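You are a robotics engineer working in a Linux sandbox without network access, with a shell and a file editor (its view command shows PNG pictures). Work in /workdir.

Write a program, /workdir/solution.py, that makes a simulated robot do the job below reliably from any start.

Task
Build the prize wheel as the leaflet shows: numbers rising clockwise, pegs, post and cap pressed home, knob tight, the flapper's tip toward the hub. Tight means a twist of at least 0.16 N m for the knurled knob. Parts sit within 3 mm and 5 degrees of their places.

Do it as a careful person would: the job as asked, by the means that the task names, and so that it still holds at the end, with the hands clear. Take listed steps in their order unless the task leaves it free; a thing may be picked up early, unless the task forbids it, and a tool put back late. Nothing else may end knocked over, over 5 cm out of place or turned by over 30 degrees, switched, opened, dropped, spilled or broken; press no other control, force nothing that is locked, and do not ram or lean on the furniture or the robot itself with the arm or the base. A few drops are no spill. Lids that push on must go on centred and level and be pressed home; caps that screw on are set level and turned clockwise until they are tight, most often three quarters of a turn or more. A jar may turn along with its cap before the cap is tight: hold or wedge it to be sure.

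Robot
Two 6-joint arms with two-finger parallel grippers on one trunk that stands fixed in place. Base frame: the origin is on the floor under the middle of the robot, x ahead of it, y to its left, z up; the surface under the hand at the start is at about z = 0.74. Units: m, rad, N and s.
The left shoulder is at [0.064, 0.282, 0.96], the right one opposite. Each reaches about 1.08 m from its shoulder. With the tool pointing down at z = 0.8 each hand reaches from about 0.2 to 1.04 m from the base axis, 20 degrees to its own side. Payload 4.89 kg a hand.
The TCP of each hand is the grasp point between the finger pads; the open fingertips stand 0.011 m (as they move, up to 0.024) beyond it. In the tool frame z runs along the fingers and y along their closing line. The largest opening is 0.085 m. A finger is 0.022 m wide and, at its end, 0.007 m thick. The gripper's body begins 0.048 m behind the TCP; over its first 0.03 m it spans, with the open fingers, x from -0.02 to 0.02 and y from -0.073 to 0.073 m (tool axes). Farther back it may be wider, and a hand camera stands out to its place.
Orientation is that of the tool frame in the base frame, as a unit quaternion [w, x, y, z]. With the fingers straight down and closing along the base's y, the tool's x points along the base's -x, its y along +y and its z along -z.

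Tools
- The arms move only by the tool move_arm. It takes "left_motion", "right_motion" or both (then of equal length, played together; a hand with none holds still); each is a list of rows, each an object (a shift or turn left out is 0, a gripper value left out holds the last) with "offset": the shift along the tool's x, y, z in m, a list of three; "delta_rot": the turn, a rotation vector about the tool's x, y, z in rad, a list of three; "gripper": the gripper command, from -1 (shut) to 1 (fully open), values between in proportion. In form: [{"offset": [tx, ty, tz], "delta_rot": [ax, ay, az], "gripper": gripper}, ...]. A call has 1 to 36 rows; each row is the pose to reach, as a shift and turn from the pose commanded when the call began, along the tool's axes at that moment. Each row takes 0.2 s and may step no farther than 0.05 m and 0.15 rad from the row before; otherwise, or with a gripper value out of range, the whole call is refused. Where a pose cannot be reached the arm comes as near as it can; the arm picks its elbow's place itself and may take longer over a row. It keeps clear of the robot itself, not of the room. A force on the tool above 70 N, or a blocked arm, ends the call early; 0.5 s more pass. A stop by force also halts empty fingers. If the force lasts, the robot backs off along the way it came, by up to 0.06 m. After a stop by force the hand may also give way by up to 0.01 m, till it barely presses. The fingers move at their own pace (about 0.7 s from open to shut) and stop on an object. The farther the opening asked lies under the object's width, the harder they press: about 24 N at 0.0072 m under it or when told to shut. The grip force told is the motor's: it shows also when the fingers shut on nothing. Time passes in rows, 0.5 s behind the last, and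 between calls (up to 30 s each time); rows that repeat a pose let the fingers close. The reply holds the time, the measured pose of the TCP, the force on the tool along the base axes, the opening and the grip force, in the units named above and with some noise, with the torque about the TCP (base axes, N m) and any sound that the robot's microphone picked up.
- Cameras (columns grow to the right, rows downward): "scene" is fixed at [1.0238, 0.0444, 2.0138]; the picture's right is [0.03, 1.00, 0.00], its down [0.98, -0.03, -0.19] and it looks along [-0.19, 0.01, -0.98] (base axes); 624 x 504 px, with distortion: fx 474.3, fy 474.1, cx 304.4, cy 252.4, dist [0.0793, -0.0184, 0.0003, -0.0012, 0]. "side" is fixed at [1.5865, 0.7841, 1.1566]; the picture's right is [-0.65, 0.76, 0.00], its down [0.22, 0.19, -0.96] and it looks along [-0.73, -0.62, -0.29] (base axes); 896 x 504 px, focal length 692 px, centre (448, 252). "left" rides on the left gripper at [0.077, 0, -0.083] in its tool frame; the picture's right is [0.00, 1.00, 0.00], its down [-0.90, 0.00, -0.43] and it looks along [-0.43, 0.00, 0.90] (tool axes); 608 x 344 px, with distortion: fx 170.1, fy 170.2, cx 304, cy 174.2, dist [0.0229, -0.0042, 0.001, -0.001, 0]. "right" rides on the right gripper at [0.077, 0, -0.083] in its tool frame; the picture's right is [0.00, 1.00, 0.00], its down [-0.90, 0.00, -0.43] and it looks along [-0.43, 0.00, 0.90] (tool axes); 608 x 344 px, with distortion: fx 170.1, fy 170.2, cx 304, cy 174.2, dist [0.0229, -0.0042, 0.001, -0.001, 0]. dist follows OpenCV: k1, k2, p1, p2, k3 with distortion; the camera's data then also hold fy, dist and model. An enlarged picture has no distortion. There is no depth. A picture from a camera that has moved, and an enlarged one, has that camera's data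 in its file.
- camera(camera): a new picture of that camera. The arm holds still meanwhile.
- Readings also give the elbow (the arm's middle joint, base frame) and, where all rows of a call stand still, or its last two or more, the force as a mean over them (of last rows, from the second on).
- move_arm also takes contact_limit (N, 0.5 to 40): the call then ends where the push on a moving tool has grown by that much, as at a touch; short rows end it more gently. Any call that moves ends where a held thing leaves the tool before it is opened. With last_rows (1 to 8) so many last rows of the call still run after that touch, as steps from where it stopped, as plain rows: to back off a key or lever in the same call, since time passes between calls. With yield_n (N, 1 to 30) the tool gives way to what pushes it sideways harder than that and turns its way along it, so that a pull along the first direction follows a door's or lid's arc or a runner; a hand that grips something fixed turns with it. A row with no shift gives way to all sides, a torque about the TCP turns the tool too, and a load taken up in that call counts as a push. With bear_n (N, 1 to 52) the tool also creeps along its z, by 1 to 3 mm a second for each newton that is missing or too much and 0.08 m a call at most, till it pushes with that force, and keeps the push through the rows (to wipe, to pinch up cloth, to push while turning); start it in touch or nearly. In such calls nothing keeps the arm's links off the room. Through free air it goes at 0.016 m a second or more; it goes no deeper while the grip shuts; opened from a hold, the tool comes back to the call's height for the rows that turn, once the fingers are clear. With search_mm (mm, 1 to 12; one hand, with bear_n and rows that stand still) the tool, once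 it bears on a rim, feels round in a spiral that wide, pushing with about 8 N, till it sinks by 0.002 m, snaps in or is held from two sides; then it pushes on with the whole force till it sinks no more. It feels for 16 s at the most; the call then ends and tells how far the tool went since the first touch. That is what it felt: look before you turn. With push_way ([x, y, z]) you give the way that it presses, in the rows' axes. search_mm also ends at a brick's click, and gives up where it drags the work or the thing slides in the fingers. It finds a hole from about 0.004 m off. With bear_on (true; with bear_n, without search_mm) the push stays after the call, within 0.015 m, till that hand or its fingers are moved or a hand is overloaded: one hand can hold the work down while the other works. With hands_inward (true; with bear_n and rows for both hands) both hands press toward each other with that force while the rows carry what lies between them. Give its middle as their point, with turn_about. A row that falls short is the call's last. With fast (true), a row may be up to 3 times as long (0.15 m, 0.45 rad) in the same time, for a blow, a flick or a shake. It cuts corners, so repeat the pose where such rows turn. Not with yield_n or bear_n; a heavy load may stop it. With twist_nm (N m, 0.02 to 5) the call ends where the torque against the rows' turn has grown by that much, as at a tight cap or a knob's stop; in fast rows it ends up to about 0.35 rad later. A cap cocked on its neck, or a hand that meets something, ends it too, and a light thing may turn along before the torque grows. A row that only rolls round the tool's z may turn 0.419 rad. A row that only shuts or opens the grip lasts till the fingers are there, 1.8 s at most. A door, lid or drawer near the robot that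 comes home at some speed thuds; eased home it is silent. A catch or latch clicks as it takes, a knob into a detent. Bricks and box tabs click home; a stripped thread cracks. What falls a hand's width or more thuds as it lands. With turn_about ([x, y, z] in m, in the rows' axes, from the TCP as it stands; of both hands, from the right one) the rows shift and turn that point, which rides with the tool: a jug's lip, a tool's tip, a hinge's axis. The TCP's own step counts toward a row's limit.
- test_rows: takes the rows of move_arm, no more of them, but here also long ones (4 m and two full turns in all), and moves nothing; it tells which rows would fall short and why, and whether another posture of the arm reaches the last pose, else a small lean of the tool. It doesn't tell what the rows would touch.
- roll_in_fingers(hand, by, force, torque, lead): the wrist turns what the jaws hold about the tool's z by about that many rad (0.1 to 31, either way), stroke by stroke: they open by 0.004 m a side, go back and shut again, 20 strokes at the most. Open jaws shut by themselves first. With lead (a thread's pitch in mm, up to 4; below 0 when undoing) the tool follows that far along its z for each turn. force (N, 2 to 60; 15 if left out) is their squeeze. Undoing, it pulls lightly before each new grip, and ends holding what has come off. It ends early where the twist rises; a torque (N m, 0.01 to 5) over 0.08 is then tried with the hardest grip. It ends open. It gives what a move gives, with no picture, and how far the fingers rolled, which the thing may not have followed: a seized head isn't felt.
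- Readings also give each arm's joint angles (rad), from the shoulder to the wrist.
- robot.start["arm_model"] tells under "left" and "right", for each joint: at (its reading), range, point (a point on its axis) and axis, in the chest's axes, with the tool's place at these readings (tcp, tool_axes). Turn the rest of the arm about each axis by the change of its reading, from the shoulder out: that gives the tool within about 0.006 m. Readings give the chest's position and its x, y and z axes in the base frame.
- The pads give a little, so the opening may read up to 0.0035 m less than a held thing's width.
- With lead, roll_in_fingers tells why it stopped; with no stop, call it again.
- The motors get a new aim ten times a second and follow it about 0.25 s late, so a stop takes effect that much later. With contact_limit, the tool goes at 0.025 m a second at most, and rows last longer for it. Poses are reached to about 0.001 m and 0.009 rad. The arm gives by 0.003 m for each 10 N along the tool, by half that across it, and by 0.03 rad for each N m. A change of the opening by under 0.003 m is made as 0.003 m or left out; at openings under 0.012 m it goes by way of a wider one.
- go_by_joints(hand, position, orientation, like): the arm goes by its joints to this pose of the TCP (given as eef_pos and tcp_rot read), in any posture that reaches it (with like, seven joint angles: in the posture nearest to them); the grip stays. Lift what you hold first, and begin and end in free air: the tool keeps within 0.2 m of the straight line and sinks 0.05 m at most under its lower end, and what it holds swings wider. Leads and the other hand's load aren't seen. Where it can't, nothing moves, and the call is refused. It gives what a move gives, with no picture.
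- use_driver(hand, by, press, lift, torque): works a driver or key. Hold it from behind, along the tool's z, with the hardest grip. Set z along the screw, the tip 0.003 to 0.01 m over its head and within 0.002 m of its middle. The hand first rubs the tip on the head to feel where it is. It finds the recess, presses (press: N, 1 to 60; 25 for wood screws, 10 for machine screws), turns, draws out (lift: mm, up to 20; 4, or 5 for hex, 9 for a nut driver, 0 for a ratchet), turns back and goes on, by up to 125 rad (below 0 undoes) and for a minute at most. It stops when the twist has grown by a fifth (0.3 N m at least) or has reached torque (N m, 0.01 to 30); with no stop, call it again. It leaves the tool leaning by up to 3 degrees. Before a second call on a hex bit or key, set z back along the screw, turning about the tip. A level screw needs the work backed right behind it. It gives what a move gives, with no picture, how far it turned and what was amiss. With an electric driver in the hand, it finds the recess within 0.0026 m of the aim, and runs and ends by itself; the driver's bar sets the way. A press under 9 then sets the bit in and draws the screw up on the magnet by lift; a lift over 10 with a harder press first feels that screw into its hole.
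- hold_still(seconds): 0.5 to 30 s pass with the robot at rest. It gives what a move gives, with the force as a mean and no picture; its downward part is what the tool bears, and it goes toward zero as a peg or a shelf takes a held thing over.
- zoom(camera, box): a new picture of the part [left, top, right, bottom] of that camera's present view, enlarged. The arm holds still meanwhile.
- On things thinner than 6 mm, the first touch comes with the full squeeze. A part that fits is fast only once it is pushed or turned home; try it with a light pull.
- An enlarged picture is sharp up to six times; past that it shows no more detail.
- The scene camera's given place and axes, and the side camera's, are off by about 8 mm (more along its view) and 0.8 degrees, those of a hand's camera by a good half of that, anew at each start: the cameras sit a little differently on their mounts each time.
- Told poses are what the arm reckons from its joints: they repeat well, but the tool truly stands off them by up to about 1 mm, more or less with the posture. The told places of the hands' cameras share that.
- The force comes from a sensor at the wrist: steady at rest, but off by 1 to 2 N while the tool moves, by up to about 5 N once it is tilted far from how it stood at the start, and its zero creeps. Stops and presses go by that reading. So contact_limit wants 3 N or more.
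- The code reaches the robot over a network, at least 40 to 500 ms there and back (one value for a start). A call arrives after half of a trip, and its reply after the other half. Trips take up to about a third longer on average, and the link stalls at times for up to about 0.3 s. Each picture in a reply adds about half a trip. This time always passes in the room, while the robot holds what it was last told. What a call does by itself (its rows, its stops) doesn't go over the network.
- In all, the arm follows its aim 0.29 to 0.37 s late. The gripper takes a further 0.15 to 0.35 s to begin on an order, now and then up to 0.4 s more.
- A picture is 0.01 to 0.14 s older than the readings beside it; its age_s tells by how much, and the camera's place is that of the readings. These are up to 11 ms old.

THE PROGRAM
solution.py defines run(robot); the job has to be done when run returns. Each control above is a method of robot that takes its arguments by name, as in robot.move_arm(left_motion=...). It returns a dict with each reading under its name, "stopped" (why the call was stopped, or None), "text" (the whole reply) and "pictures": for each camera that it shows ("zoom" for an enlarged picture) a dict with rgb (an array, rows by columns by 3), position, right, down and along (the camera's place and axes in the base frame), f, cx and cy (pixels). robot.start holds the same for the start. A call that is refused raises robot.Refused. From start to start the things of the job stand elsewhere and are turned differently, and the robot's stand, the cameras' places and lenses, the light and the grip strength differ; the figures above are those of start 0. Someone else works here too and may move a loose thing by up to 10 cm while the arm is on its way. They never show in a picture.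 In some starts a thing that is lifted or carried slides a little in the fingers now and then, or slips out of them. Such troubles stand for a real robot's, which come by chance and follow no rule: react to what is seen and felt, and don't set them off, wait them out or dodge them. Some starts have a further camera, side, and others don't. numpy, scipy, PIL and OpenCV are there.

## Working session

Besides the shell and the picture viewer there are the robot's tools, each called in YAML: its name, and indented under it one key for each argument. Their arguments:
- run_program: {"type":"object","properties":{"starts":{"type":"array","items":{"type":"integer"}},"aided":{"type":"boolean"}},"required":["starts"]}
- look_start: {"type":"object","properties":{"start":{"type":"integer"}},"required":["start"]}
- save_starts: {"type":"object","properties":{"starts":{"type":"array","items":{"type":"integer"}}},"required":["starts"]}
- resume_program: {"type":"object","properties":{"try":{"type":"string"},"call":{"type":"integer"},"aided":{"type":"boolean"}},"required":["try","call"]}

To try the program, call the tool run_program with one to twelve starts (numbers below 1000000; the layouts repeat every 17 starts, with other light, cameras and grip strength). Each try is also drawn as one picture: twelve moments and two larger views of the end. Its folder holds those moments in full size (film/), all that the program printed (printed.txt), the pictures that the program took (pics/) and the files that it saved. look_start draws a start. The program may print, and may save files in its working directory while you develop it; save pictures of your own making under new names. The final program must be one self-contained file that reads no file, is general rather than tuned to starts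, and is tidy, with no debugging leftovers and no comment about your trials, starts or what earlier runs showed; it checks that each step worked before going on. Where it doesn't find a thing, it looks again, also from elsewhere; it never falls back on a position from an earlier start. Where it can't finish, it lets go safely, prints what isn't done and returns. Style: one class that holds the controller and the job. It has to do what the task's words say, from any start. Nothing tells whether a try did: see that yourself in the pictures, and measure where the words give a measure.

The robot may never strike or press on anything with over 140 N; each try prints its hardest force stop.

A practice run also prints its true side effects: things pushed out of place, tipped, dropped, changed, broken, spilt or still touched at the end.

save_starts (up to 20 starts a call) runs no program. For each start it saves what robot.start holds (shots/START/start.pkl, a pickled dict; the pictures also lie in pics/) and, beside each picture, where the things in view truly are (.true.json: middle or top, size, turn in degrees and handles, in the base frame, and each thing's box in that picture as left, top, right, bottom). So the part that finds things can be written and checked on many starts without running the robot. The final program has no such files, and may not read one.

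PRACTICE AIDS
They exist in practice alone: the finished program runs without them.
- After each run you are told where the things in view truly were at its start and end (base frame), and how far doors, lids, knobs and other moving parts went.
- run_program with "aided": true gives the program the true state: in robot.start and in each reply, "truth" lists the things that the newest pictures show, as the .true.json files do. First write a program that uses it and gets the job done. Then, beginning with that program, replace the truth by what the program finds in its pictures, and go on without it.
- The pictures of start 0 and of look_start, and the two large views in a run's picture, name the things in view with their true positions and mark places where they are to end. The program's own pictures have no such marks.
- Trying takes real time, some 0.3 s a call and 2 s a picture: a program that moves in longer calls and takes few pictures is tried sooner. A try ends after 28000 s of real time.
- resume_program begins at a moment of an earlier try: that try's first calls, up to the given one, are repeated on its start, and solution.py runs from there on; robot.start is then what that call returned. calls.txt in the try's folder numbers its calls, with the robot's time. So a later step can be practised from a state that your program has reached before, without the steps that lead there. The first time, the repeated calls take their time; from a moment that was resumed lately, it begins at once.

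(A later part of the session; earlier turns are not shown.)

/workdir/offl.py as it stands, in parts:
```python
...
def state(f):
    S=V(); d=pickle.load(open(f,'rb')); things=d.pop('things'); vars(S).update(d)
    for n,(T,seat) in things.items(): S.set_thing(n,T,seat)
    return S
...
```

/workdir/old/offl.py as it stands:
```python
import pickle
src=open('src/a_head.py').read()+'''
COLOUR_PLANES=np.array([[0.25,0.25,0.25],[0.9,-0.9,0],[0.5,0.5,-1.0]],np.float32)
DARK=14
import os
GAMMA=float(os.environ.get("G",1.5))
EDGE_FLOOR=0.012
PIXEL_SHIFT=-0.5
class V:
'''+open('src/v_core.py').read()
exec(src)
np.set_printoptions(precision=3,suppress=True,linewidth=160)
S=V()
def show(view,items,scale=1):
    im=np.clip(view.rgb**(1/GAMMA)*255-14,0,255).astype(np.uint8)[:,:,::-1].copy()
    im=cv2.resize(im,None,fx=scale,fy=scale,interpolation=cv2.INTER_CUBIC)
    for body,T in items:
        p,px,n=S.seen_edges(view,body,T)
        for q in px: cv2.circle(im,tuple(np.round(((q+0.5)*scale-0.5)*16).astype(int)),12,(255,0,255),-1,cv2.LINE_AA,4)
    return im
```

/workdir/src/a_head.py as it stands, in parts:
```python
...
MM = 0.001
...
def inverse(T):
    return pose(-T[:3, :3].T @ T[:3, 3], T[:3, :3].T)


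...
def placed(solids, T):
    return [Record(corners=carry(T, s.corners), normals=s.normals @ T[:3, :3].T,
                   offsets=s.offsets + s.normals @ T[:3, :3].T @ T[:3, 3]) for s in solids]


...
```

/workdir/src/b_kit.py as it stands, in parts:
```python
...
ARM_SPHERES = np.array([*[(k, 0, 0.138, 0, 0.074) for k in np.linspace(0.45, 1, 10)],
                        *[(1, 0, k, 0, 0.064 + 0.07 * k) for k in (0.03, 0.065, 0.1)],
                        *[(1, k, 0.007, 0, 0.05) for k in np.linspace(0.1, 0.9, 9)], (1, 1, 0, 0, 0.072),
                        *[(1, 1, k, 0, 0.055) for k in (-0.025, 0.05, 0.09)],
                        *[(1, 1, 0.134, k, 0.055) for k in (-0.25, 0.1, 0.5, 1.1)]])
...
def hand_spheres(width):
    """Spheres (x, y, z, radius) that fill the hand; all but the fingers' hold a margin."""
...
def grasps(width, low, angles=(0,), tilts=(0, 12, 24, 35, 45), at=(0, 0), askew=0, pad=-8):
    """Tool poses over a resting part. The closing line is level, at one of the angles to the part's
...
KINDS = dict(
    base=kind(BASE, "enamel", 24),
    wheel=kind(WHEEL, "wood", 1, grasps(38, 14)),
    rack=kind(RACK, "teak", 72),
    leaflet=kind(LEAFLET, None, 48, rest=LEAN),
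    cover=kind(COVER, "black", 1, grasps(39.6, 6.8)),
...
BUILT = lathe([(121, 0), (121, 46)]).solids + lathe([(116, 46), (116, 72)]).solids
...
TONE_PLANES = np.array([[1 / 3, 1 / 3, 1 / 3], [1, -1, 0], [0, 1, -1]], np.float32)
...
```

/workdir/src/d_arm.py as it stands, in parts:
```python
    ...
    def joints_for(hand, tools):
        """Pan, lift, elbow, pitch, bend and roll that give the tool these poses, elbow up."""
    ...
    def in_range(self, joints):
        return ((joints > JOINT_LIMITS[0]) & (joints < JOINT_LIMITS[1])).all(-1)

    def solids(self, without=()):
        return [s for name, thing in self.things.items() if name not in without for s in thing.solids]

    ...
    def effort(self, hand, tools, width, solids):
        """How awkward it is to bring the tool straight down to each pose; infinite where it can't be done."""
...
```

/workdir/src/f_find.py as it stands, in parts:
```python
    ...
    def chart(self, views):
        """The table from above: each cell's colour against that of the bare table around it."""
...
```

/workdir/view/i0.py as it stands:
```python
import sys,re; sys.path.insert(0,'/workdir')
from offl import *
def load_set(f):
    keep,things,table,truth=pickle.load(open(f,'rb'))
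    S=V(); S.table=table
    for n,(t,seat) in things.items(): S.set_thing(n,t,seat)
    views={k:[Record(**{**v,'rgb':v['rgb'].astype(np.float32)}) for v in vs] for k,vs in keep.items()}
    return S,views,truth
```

resume_program:
  try: "030_start77"
  call: 58

```text
start 77: the program ran to its end; ended at 138 s after 21 calls; force stops 0; side effects: none; picture: runs/031_start77/film.png
truly, at the start (base frame, m): thrust bearing middle [0.991, -0.019, 0.745], turned -81.0 degrees; wooden wheel middle [0.918, -0.498, 0.752], turned -18.0 degrees; red segment middle [0.826, 0.111, 0.746], turned -89.0 degrees; yellow segment middle [0.668, 0.29, 0.746], turned -16.0 degrees; green segment middle [0.845, 0.319, 0.746], turned 87.0 degrees; white segment middle [1.039, 0.219, 0.746], turned -9.0 degrees; blue segment middle [0.964, 0.07, 0.746], turned -172.0 degrees; orange segment middle [0.933, 0.198, 0.746], turned 106.0 degrees; hub cover middle [0.666, -0.574, 0.748], turned 56.0 degrees; red flapper middle [0.72, 0.162, 0.745], turned -40.0 degrees; brass peg middle [0.738, -0.269, 0.745], turned -112.0 degrees; brass peg middle [0.654, -0.453, 0.745], turned -113.0 degrees; brass peg middle [0.667, -0.371, 0.745], turned 85.0 degrees; brass peg middle [0.593, -0.464, 0.745], turned -94.0 degrees; brass peg middle [1.02, -0.126, 0.745], turned 44.0 degrees; brass peg middle [0.645, -0.238, 0.745], turned 133.0 degrees
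truly, at the end (base frame, m): thrust bearing middle [0.841, -0.14, 0.767], turned -66.0 degrees; wooden wheel middle [0.918, -0.498, 0.752], turned -18.0 degrees; red segment middle [0.826, 0.111, 0.746], turned -89.0 degrees; yellow segment middle [0.668, 0.29, 0.746], turned -16.0 degrees; green segment middle [0.845, 0.319, 0.746], turned 87.0 degrees; white segment middle [1.039, 0.219, 0.746], turned -9.0 degrees; blue segment middle [0.964, 0.07, 0.746], turned -172.0 degrees; orange segment middle [0.933, 0.198, 0.746], turned 106.0 degrees; hub cover middle [0.666, -0.574, 0.748], turned 56.0 degrees; red flapper middle [0.72, 0.162, 0.745], turned -40.0 degrees; brass peg middle [0.738, -0.269, 0.745], turned -112.0 degrees; brass peg middle [0.654, -0.453, 0.745], turned -113.0 degrees; brass peg middle [0.667, -0.371, 0.745], turned 85.0 degrees; brass peg middle [0.593, -0.464, 0.745], turned -94.0 degrees; brass peg middle [1.022, -0.128, 0.745], turned -49.0 degrees; brass peg middle [0.645, -0.238, 0.745], turned 133.0 degrees
04531305567432142, 0.8026284768979336]} (961.7 -179.9 25.5 h-165.0 t143.3) [0.  1.4 2.1] [ 0.2  0.4 -0.2] time: 128.0
left_eef_pos: [0.4198, 0.4505, 1.1182]
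left_tcp_rot: [0.002, 0.003, 1.0, 0.0]
left_force: [-0.2, -0.6, -0.1]
left_ft_torque: [0.09, -0.04, 0.0]
left_width: 0.0689
left_finger_force: 0.1
left_joint angles: [-0.466, -0.379, 0.0, 1.936, 1.56, 1.571, -0.469]
left_elbow: [-0.077, 0.343, 1.355
[68 134s] work base 0.9528 (839.6 -139.9 0.1 h89.7 t0.0)
[69 134s] locate leaflet 0.9998 (611.5 -118.1 -0.0 h-0.1 t61.0) v007
[79 134s] peg (1008.4 -141.1 5.0 h41.9 t90.0)
real 36 s, 79 calls
```

```bash
cd /workdir; grep -E "moved|tool " runs/031_start77/printed.txt | sed 's/push_way[^}]*//' | cut -c1-200
```

```text
[58 108s] tool (1010.7 -131.3 35.3 h-165.0 t144.0)
   stop: stopped in row 2 (right hand): the force on the tool changed by as much as was asked; the commanded pose now l
[63 124s] moved {'contact_limit': 4} (1010.6 -130.2 35.1 h-165.1 t143.5) [ 0.3  0.5 -0.1] [ 0.2  0.4 -0.2] time: 123.6
[64 126s] moved {'bear_n': 4, '} (1010.7 -130.3 34.7 h-165.1 t143.4) [-0.1  0.2  4.6] [ 0.2  0.4 -0.2] time: 125.6
[65 128s] moved {'bear_n': 4, '} (961.7 -179.9 25.5 h-165.0 t143.3) [0.  1.4 2.1] [ 0.2  0.4 -0.2] time: 128.0
```

```bash
cd /workdir; cat > view/i3.py <<'EOF'
from i0 import *
S=state('runs/030_start77/state0058.pkl'); name='peg 2'
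T=S.things[name].T; sort=KINDS[name]; solids=S.solids([name])
for wheel in (0,1):
  if wheel: solids=solids+placed(BUILT,S.things['base'].T)
  for x in (-3,4):
    for askew in (-32,-16,0,16,32):
        row=[]
        for tilt in (30,38,45,50,55,60,65):
            best=None
            for h in grasps(10,0.8,(0,180),(tilt,),(x,0),askew):
                tool=T@inverse(sort.rest)@h.tool
                j=S.joints_for('right',tool)
                if not S.in_range(j): continue
                sp=hand_spheres(h.span+6*MM)
                room=S.room('right',tool[None],sp,solids,0.04)[0]; big=np.r_[sp[:,3],ARM_SPHERES[:,4]]>20*MM
                k=np.flatnonzero(big)[room[big].argmin()]
                e=S.effort('right',tool[None],h.span+6*MM,solids)[0]
                if best is None or room[k]>best[0]: best=(room[k],k-len(sp),e)
            row.append('%5.0f@%3d/%4.1f'%(best[0]/MM,best[1],best[2]) if best else ' '*14)
        print(wheel,x,'%3d'%askew,' '.join(row))
EOF
python3 view/i3.py
```

```text
0 -3 -32   -22@  9/ inf    -7@  9/ inf    -9@-49/ inf   -21@-49/ inf   -27@-49/ inf   -36@  9/ inf   -60@ 26/ inf
0 -3 -16   -24@  9/ inf    -9@  9/ inf    -9@  9/ inf   -14@  9/ inf   -24@  9/ inf   -37@  9/ inf   -58@ 26/ inf
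0 -3   0   -39@  9/ inf   -22@  8/ inf   -22@  8/ inf   -28@  8/ inf   -39@  8/ inf   -53@  8/ inf   -70@  8/ inf
0 -3  16   -67@  9/ inf   -52@  8/ inf   -49@  8/ inf   -53@  8/ inf   -62@  8/ inf   -75@  8/ inf   -82@  8/ inf
0 -3  32                                                                                                         
0 4 -32   -33@  9/ inf   -16@  9/ inf   -15@  9/ inf   -20@-49/ inf   -29@  9/ inf   -42@  9/ inf   -60@ 26/ inf
0 4 -16   -35@  9/ inf   -17@  9/ inf   -16@  9/ inf   -21@  9/ inf   -30@  9/ inf   -43@  9/ inf   -58@ 26/ inf
0 4   0   -52@  9/ inf   -30@  8/ inf   -29@  8/ inf   -35@  8/ inf   -45@  8/ inf   -59@  8/ inf   -72@  8/ inf
0 4  16                  -62@  8/ inf   -58@  8/ inf   -62@  8/ inf   -71@  8/ inf   -79@  8/ inf   -87@  8/ inf
0 4  32                                                                                                         
1 -3 -32   -25@-49/ inf   -35@-49/ inf   -34@-49/ inf   -46@-49/ inf   -63@ 26/ inf   -64@ 26/ inf   -63@ 26/ inf
1 -3 -16   -24@  9/ inf   -16@-50/ inf   -28@-50/ inf   -39@ 26/ inf   -45@ 26/ inf   -52@ 27/ inf   -58@ 26/ inf
1 -3   0   -39@  9/ inf   -22@  8/ inf   -28@ -8/ inf   -36@ -8/ inf   -39@  8/ inf   -53@  8/ inf   -70@  8/ inf
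1 -3  16   -67@  9/ inf   -52@  8/ inf   -49@  8/ inf   -53@  8/ inf   -62@  8/ inf   -75@  8/ inf   -82@  8/ inf
1 -3  32                                                                                                         
1 4 -32   -33@  9/ inf   -35@-49/ inf   -34@-49/ inf   -46@-49/ inf   -67@ 26/ inf   -66@ 26/ inf   -65@ 26/ inf
1 4 -16   -35@  9/ inf   -17@  9/ inf   -28@-50/ inf   -39@ 26/ inf   -52@ 26/ inf   -59@ 27/ inf   -58@ 26/ inf
1 4   0   -52@  9/ inf   -30@  8/ inf   -29@  8/ inf   -35@  8/ inf   -45@  8/ inf   -59@  8/ inf   -72@  8/ inf
1 4  16                  -62@  8/ inf   -58@  8/ inf   -62@  8/ inf   -71@  8/ inf   -79@  8/ inf   -87@  8/ inf
1 4  32                                                                                                         
```

```bash
cd /workdir; cat > view/i4.py <<'EOF'
from i0 import *
ims=[]
for r in ['77','74','80','71']:
    S,views,truth=load_set(f'runs/030_start{r}/set_small.pkl')
    if r=='77': print(truth[0] if len(str(truth[0]))<900 else str(truth[0])[:900])
    vs=views['scene']; chart=S.chart(vs)
    im=np.clip(np.exp(chart.tones@np.linalg.inv(TONE_PLANES).T)*150,0,255).astype(np.uint8)[:,:,::-1]
    ims.append(cv2.resize(im[110:450,170:700],None,fx=1.5,fy=1.5,interpolation=cv2.INTER_CUBIC))
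cv2.imwrite('/tmp/m.png',np.vstack([np.hstack(ims[k:k+2]) for k in range(0,len(ims),2)]))
EOF
python3 view/i4.py; grep -h -E "thrown (cap|knob|flap|post)|trouble" runs/030_*/printed.txt
```

```text
[{'name': 'thrust bearing', 'centre': [0.841, -0.14, 0.767], 'size': [0.048, 0.048, 0.01], 'yaw': -81.0, 'tilt': 0, 'foot_top_z': [0.762, 0.772]}, {'name': 'wooden wheel', 'centre': [0.84, -0.14, 0.784], 'size': [0.236, 0.235, 0.024], 'yaw': -103.0, 'tilt': 0, 'foot_top_z': [0.772, 0.796]}, {'name': 'red segment', 'centre': [0.91, -0.119, 0.79], 'size': [0.095, 0.053, 0.012], 'yaw': 106.0, 'tilt': 0, 'foot_top_z': [0.784, 0.796]}, {'name': 'yellow segment', 'centre': [0.893, -0.19, 0.79], 'size': [0.095, 0.053, 0.012], 'yaw': 46.0, 'tilt': 0, 'foot_top_z': [0.784, 0.796]}, {'name': 'green segment', 'centre': [0.824, -0.21, 0.79], 'size': [0.095, 0.053, 0.012], 'yaw': -14.0, 'tilt': 0, 'foot_top_z': [0.784, 0.796]}, {'name': 'white segment', 'centre': [0.771, -0.161, 0.79], 'size': [0.095, 0.053, 0.012], 'yaw': -74.0, 'tilt': 0, 'foot_top_z': [0.784, 0.796]}, {'name': 'blue segment', 'cen
trouble peg 3 the peg 3 isn't where it was
thrown cap [0.64 0.35] [0.99 0.11]
thrown knob [ 0.68 -0.27] [-0.97  0.25]
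thrown flapper [0.42 0.29] [-1.   -0.01]
thrown post [0.62 0.11] [-0.7   0.71]
trouble peg 3 the fingers missed the peg 3
thrown cap [0.64 0.37] [-0.91 -0.42]
thrown knob [0.62 0.29] [ 0.04 -1.  ]
thrown flapper [0.62 0.29] [0.6 0.8]
thrown cap [0.48 0.22] [-0.53 -0.85]
thrown knob [0.6  0.22] [ 0.86 -0.51]
thrown flapper [0.64 0.38] [0.96 0.28]
thrown post [0.64 0.16] [-0.77 -0.64]
thrown cap [ 0.63 -0.34] [-1.    0.01]
thrown knob [0.69 0.24] [-0.74 -0.68]
thrown flapper [ 0.69 -0.3 ] [ 0.62 -0.78]
thrown post [0.43 0.22] [ 0.98 -0.22]
```

View /tmp/m.png

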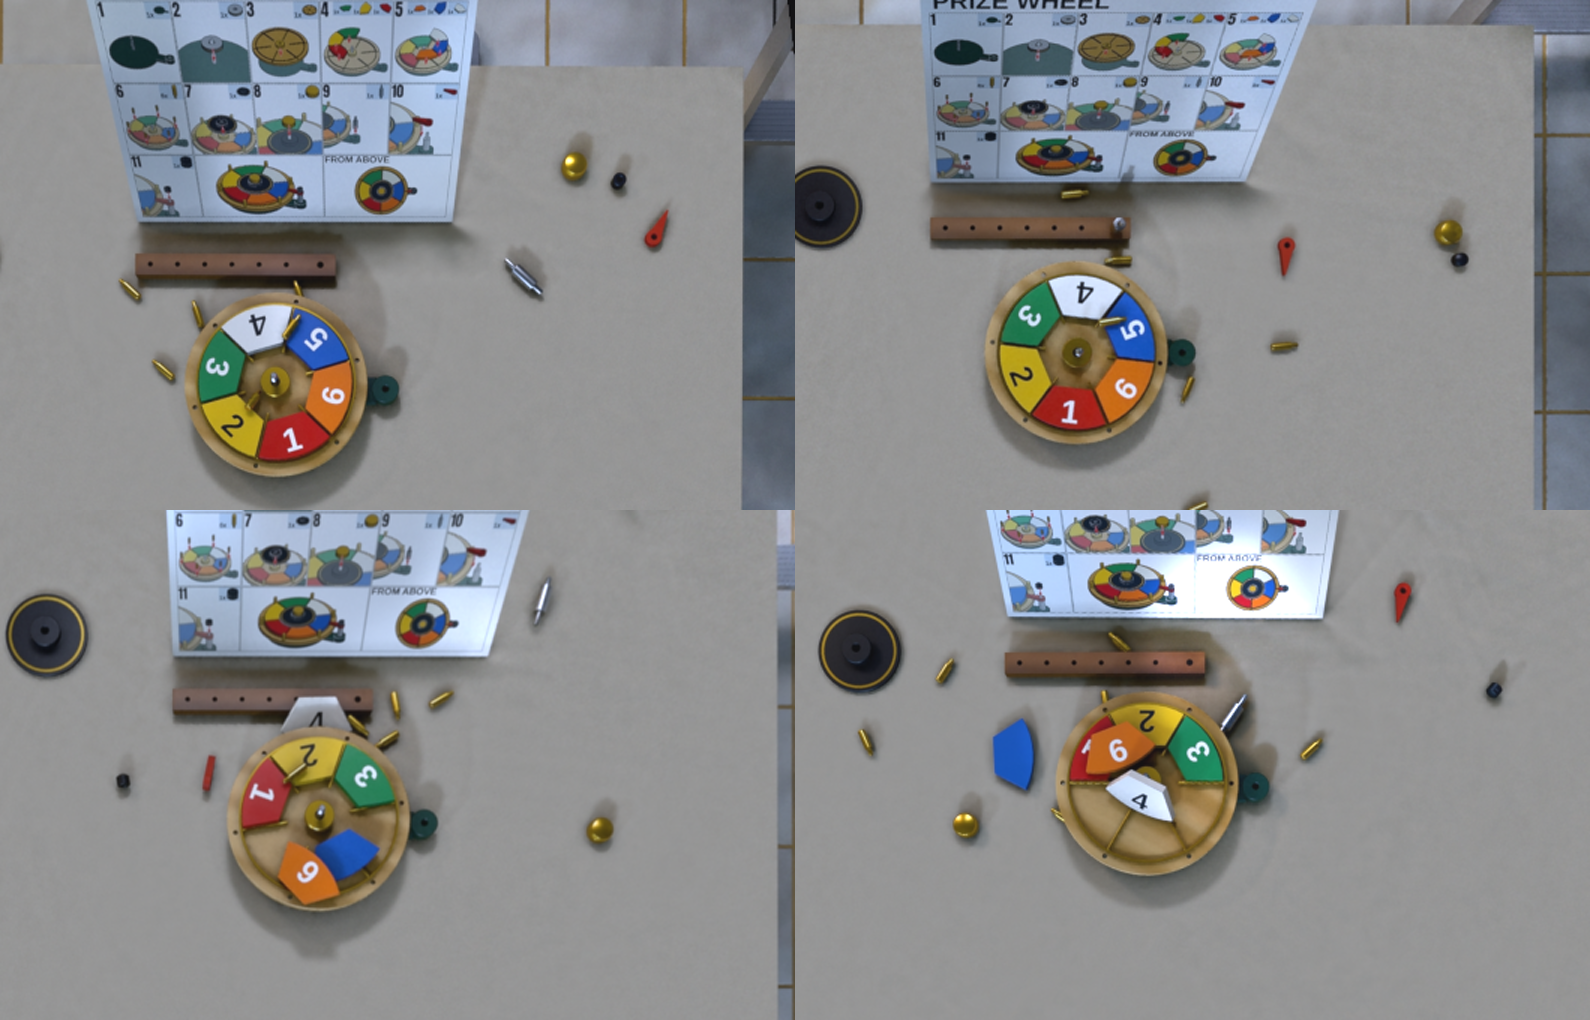

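```bash
cd /workdir && wc -l src/*.py && cat build.py && cat ed.py && cat src/a_head.py
```

```text
   222 src/a_head.py
   191 src/b_kit.py
   144 src/c_link.py
   112 src/d_arm.py
   127 src/e_fit.py
   140 src/f_find.py
   181 src/g_plan.py
   304 src/h_eye.py
   335 src/i_job.py
    89 src/z_dev.py
  1845 total
"""python3 build.py [final] [state=FILE] [stop=NAME] [extra=FILE]"""
import sys,glob,re,base64,zlib
opt=dict(a.split('=') if '=' in a else (a,1) for a in sys.argv[1:])
src=''.join(open(f).read() for f in sorted(glob.glob('/workdir/src/[a-y]_*.py')))
if 'final' in opt:
    src=''.join(l for l in src.splitlines(True) if not re.match(r'\s*self\.(note|checkpoint)\(',l))
else:
    dev=open('/workdir/src/z_dev.py').read()
    if 'state' in opt: dev=dev.replace('STATE = None','STATE = %r'%base64.b64encode(zlib.compress(open(opt['state'],'rb').read())).decode())
    if 'stop' in opt: dev=dev.replace('STOP = None','STOP = %r'%opt['stop'])
    src+=dev
    if 'extra' in opt: src+=open(opt['extra']).read()
open('/workdir/solution.py','w').write(src)
compile(src,'solution.py','exec')
print(len(src.splitlines()),'lines')
import re
def sub(f,a,b):
    f='/workdir/src/'+f; s=open(f).read(); assert s.count(a)==1,(f,s.count(a),a); open(f,'w').write(s.replace(a,b))
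def swap(f,name,new):
    f='/workdir/src/'+f; s=open(f).read()
    m=re.search(r'    def %s\(.*?(?=\n    def |\n    @static|\n    # ---|\n\ndef |\Z)'%name,s,re.S); assert m,name
    open(f,'w').write(s[:m.start()]+new.lstrip('\n')+('\n' if m.end()==len(s) else '')+s[m.end():])
"""Builds the prize wheel of the leaflet with two arms.

The scene camera charts the table, and the hand cameras measure each part and its seat by fitting
known outlines to their pictures. A planner chooses hand, grasp and way. Each part is looked at in
the hand, felt into its seat and checked there before the next step begins.
"""
from types import SimpleNamespace as Record

import cv2
import numpy as np
from scipy.spatial import ConvexHull
from scipy.spatial.transform import Rotation

MM = 0.001
DEG = np.pi / 180
UP = np.array([0.0, 0.0, 1.0])
TABLE = 0.74
HANDS = ("left", "right")


# ---------------------------------------------------------------- rigid poses (4 x 4)

def pose(place=(0, 0, 0), axes=np.eye(3)):
    T = np.eye(4)
    T[:3, :3], T[:3, 3] = axes, place
    return T


def shift(x=0.0, y=0.0, z=0.0):
    return pose((x, y, z))


def turn(x=0.0, y=0.0, z=0.0):
    return pose(axes=cv2.Rodrigues(np.array([x, y, z], float))[0])


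def inverse(T):
    return pose(-T[:3, :3].T @ T[:3, 3], T[:3, :3].T)


def carry(T, points):
    return points @ T[:3, :3].T + T[:3, 3]


def rotvec(T):
    return Rotation.from_matrix(T[..., :3, :3]).as_rotvec()


def nudged(T, twist):
    """T shifted by twist[:3] and turned about its own origin by twist[3:], in outer axes."""
    return pose(T[:3, 3] + twist[:3], turn(*twist[3:])[:3, :3] @ T[:3, :3])


def twist_between(A, B):
    return np.r_[B[:3, 3] - A[:3, 3], rotvec(B @ inverse(A))]


def heading(T):
    return float(np.arctan2(T[1, 0], T[0, 0]))


def wrap(angle, period=2 * np.pi):
    return (angle + period / 2) % period - period / 2


def norm(v):
    return np.linalg.norm(v, axis=-1)


def unit(v):
    return v / np.maximum(norm(v), 1e-12)[..., None]


def polar(radius, angle):
    return np.stack([radius * np.cos(angle), radius * np.sin(angle)], -1)


def spins(count):
    return np.array([turn(z=2 * np.pi * k / count) for k in range(count)])


def grid(*axes):
    return np.stack(np.meshgrid(*axes, indexing="ij"), -1).reshape(-1, len(axes)).astype(float)


def span(reach, step):
    return np.arange(-round(reach / step), round(reach / step) + 1) * step


# ---------------------------------------------------------------- shapes (measures in mm)
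# A shape holds edge samples (point, tangent, the normals of the two faces, whether the edge
# shows also where it is no outline), the cones whose outline depends on the view, and convex
# solids.

def bevels(fineness):
    """Directions to all sides."""
    ways = grid(*[span(fineness, 1)] * 3)
    return unit(ways[np.abs(ways).max(1) == fineness])


def solid(corners, fineness=1):
    """A convex solid as its bounding planes. Those that cut its edges tell the room around it better."""
    normals = np.unique(np.vstack([ConvexHull(corners).equations[:, :3], bevels(fineness)]).round(6), axis=0)
    return Record(corners=corners, normals=normals, offsets=(corners @ normals.T).max(0))


def placed(solids, T):
    return [Record(corners=carry(T, s.corners), normals=s.normals @ T[:3, :3].T,
                   offsets=s.offsets + s.normals @ T[:3, :3].T @ T[:3, 3]) for s in solids]


def shape(edges=(), cones=(), solids=()):
    return Record(edges=np.vstack([np.zeros((0, 13)), *edges]), cones=list(cones), solids=list(solids))


def joined(*shapes):
    return shape([s.edges for s in shapes], [c for s in shapes for c in s.cones],
                 [b for s in shapes for b in s.solids])


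def moved(body, T):
    """An upright shape, shifted and turned about the vertical."""
    vectors = [body.edges[:, k:k + 3] @ T[:3, :3].T for k in (3, 6, 9)]
    cones = [np.r_[carry(T, np.r_[c[:2], 0])[:2], c[2:] + (0, T[2, 3], 0, T[2, 3])] for c in body.cones]
    return shape([np.c_[carry(T, body.edges[:, :3]), *vectors, body.edges[:, 12]]], cones, placed(body.solids, T))


def circle(radius, z, at, below=(0, 1), above=(0, 1), crisp=True):
    count = 12 * int(np.clip(2 + radius // 5.3, 2, 14))
    out = np.c_[polar(1, np.arange(count) * 2 * np.pi / count), np.zeros(count)]
    faces = [out * n[0] + UP * n[1] for n in (below, above)]
    return np.c_[(out * radius + [*at, z]) * MM, np.cross(UP, out), *faces, np.full(count, crisp)]


def ring(radius, z, at=(0, 0)):
    """A hole's mouth or a painted line."""
    return shape([circle(radius, z, at)])


def lathe(profile, at=(0, 0), crisp=()):
    """A convex body of revolution; the profile lists (radius, z) from the bottom up."""
    profile = np.array(profile, float)
    steps = np.diff(profile, axis=0)
    normals = [(0, -1), *unit(np.c_[steps[:, 1], -steps[:, 0]]), (0, 1)]
    edges = [circle(r, z, at, normals[k], normals[k + 1], k in crisp) for k, (r, z) in enumerate(profile)]
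    cones = [np.r_[at, profile[k], profile[k + 1]] * MM for k in range(len(steps)) if steps[k, 1] > 0.9]
    rim = polar(1, np.arange(24) * np.pi / 12)
    widest = np.flatnonzero(profile[:, 0] == profile[:, 0].max())[-1]
    rings = (profile[widest, 0], profile[0, 1]), profile[widest], profile[-1]
    if profile[0, 0] < profile[widest, 0] - 0.1:
        rings = profile[0], *rings[1:]
    return shape(edges, cones, [solid(np.vstack([np.c_[rim * r + at, np.full(24, z)] for r, z in rings]) * MM)])


def prism(outline, low, high, spacing=2.0, crisp=True):
    """A convex, anticlockwise outline drawn up from low to high."""
    outline = np.array(outline, float)
    edges = []
    for a, b in zip(outline, np.roll(outline, -1, 0)):
        count = int(norm(b - a) / spacing + 0.77) or 1
        points = a + np.outer((np.arange(count) + 0.5) / count, b - a)
        along = np.r_[unit(b - a), 0]
        for z, face, shows in ((low, -UP, False), (high, UP, crisp)):
            rest = np.r_[along, np.cross(along, UP), face, shows]
            edges.append(np.c_[points * MM, np.full(count, z * MM), np.tile(rest, (count, 1))])
    for before, a, b in zip(np.roll(outline, 1, 0), outline, np.roll(outline, -1, 0)):
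        faces = [np.cross(np.r_[unit(d), 0], UP) for d in (a - before, b - a)]
        if faces[0] @ faces[1] < 0.9:
            edges += [np.r_[np.r_[a, z] * MM, UP, *faces, 0] for z in np.linspace(low, high, 6)[1:-1]]
    corners = [np.r_[p, z] for p in outline for z in (low, high)]
    return shape(edges, solids=[solid(np.array(corners) * MM)])


def block(x, y, z, spacing=2.0, crisp=True):
    return prism([(x[0], y[0]), (x[1], y[0]), (x[1], y[1]), (x[0], y[1])], *z, spacing, crisp)


def hidden(solids, points, eye, margin=0.3 * MM):
    """Which points have one of the solids between them and the eye."""
    out = np.zeros(len(points), bool)
    rays = eye - points
    for s in solids:
        beyond = s.normals @ eye > s.offsets - margin
        room = s.offsets - margin - points @ s.normals.T
        near = np.flatnonzero(~(room[:, beyond] < 0).any(1))
        rate = rays[near] @ s.normals.T
        t = room[near] / np.where(np.abs(rate) < 1e-12, 1e-12, rate)
        out[near] |= np.where(rate < 0, t, 0).max(1) < np.where(rate >= 0, t, 1).min(1)
    return out


def gaps(solids, centres, radii, most):
    """The free room between each sphere and the solids, up to most."""
    out = np.full(len(centres), most)
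    low, high = ((centres + sign * (radii + most)[:, None]).T.copy() for sign in (-1, 1))
    for s in solids:
        near = np.flatnonzero(low[2] < s.corners[:, 2].max())
        for k in (0, 1):
            near = near[(low[k, near] < s.corners[:, k].max()) & (high[k, near] > s.corners[:, k].min())]
        out[near] = np.minimum(out[near], (centres[near] @ s.normals.T - s.offsets).max(1) - radii[near])
    return out


def outline_of(body, eye):
    """Points and tangents of the edges that a shape shows to an eye in its frame."""
    e = body.edges
    first, second = (((eye - e[:, :3]) * e[:, k:k + 3]).sum(1) > 0 for k in (6, 9))
    rows = [e[(first != second) | (first & (e[:, 12] > 0)), :6]]
    for x, y, r0, z0, r1, z1 in body.cones:
        away = eye[:2] - (x, y)
        cosine = (r0 + (r1 - r0) / (z1 - z0) * (eye[2] - z0)) / max(norm(away), 1e-9)
        if abs(cosine) < 1:
            count = int((z1 - z0) / (1.3 * MM)) + 1
            for angle in np.arctan2(away[1], away[0]) + np.array([-1, 1]) * np.arccos(cosine):
                a, b = (np.r_[polar(r, angle) + (x, y), z] for r, z in ((r0, z0), (r1, z1)))
                points = a + np.outer((np.arange(count) + 0.5) / count, b - a)
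                rows.append(np.c_[points, np.tile(unit(b - a), (count, 1))])
    rows = np.vstack(rows)
    rows = rows[~hidden(body.solids, rows[:, :3], eye)]
    return rows[:, :3], rows[:, 3:]
```

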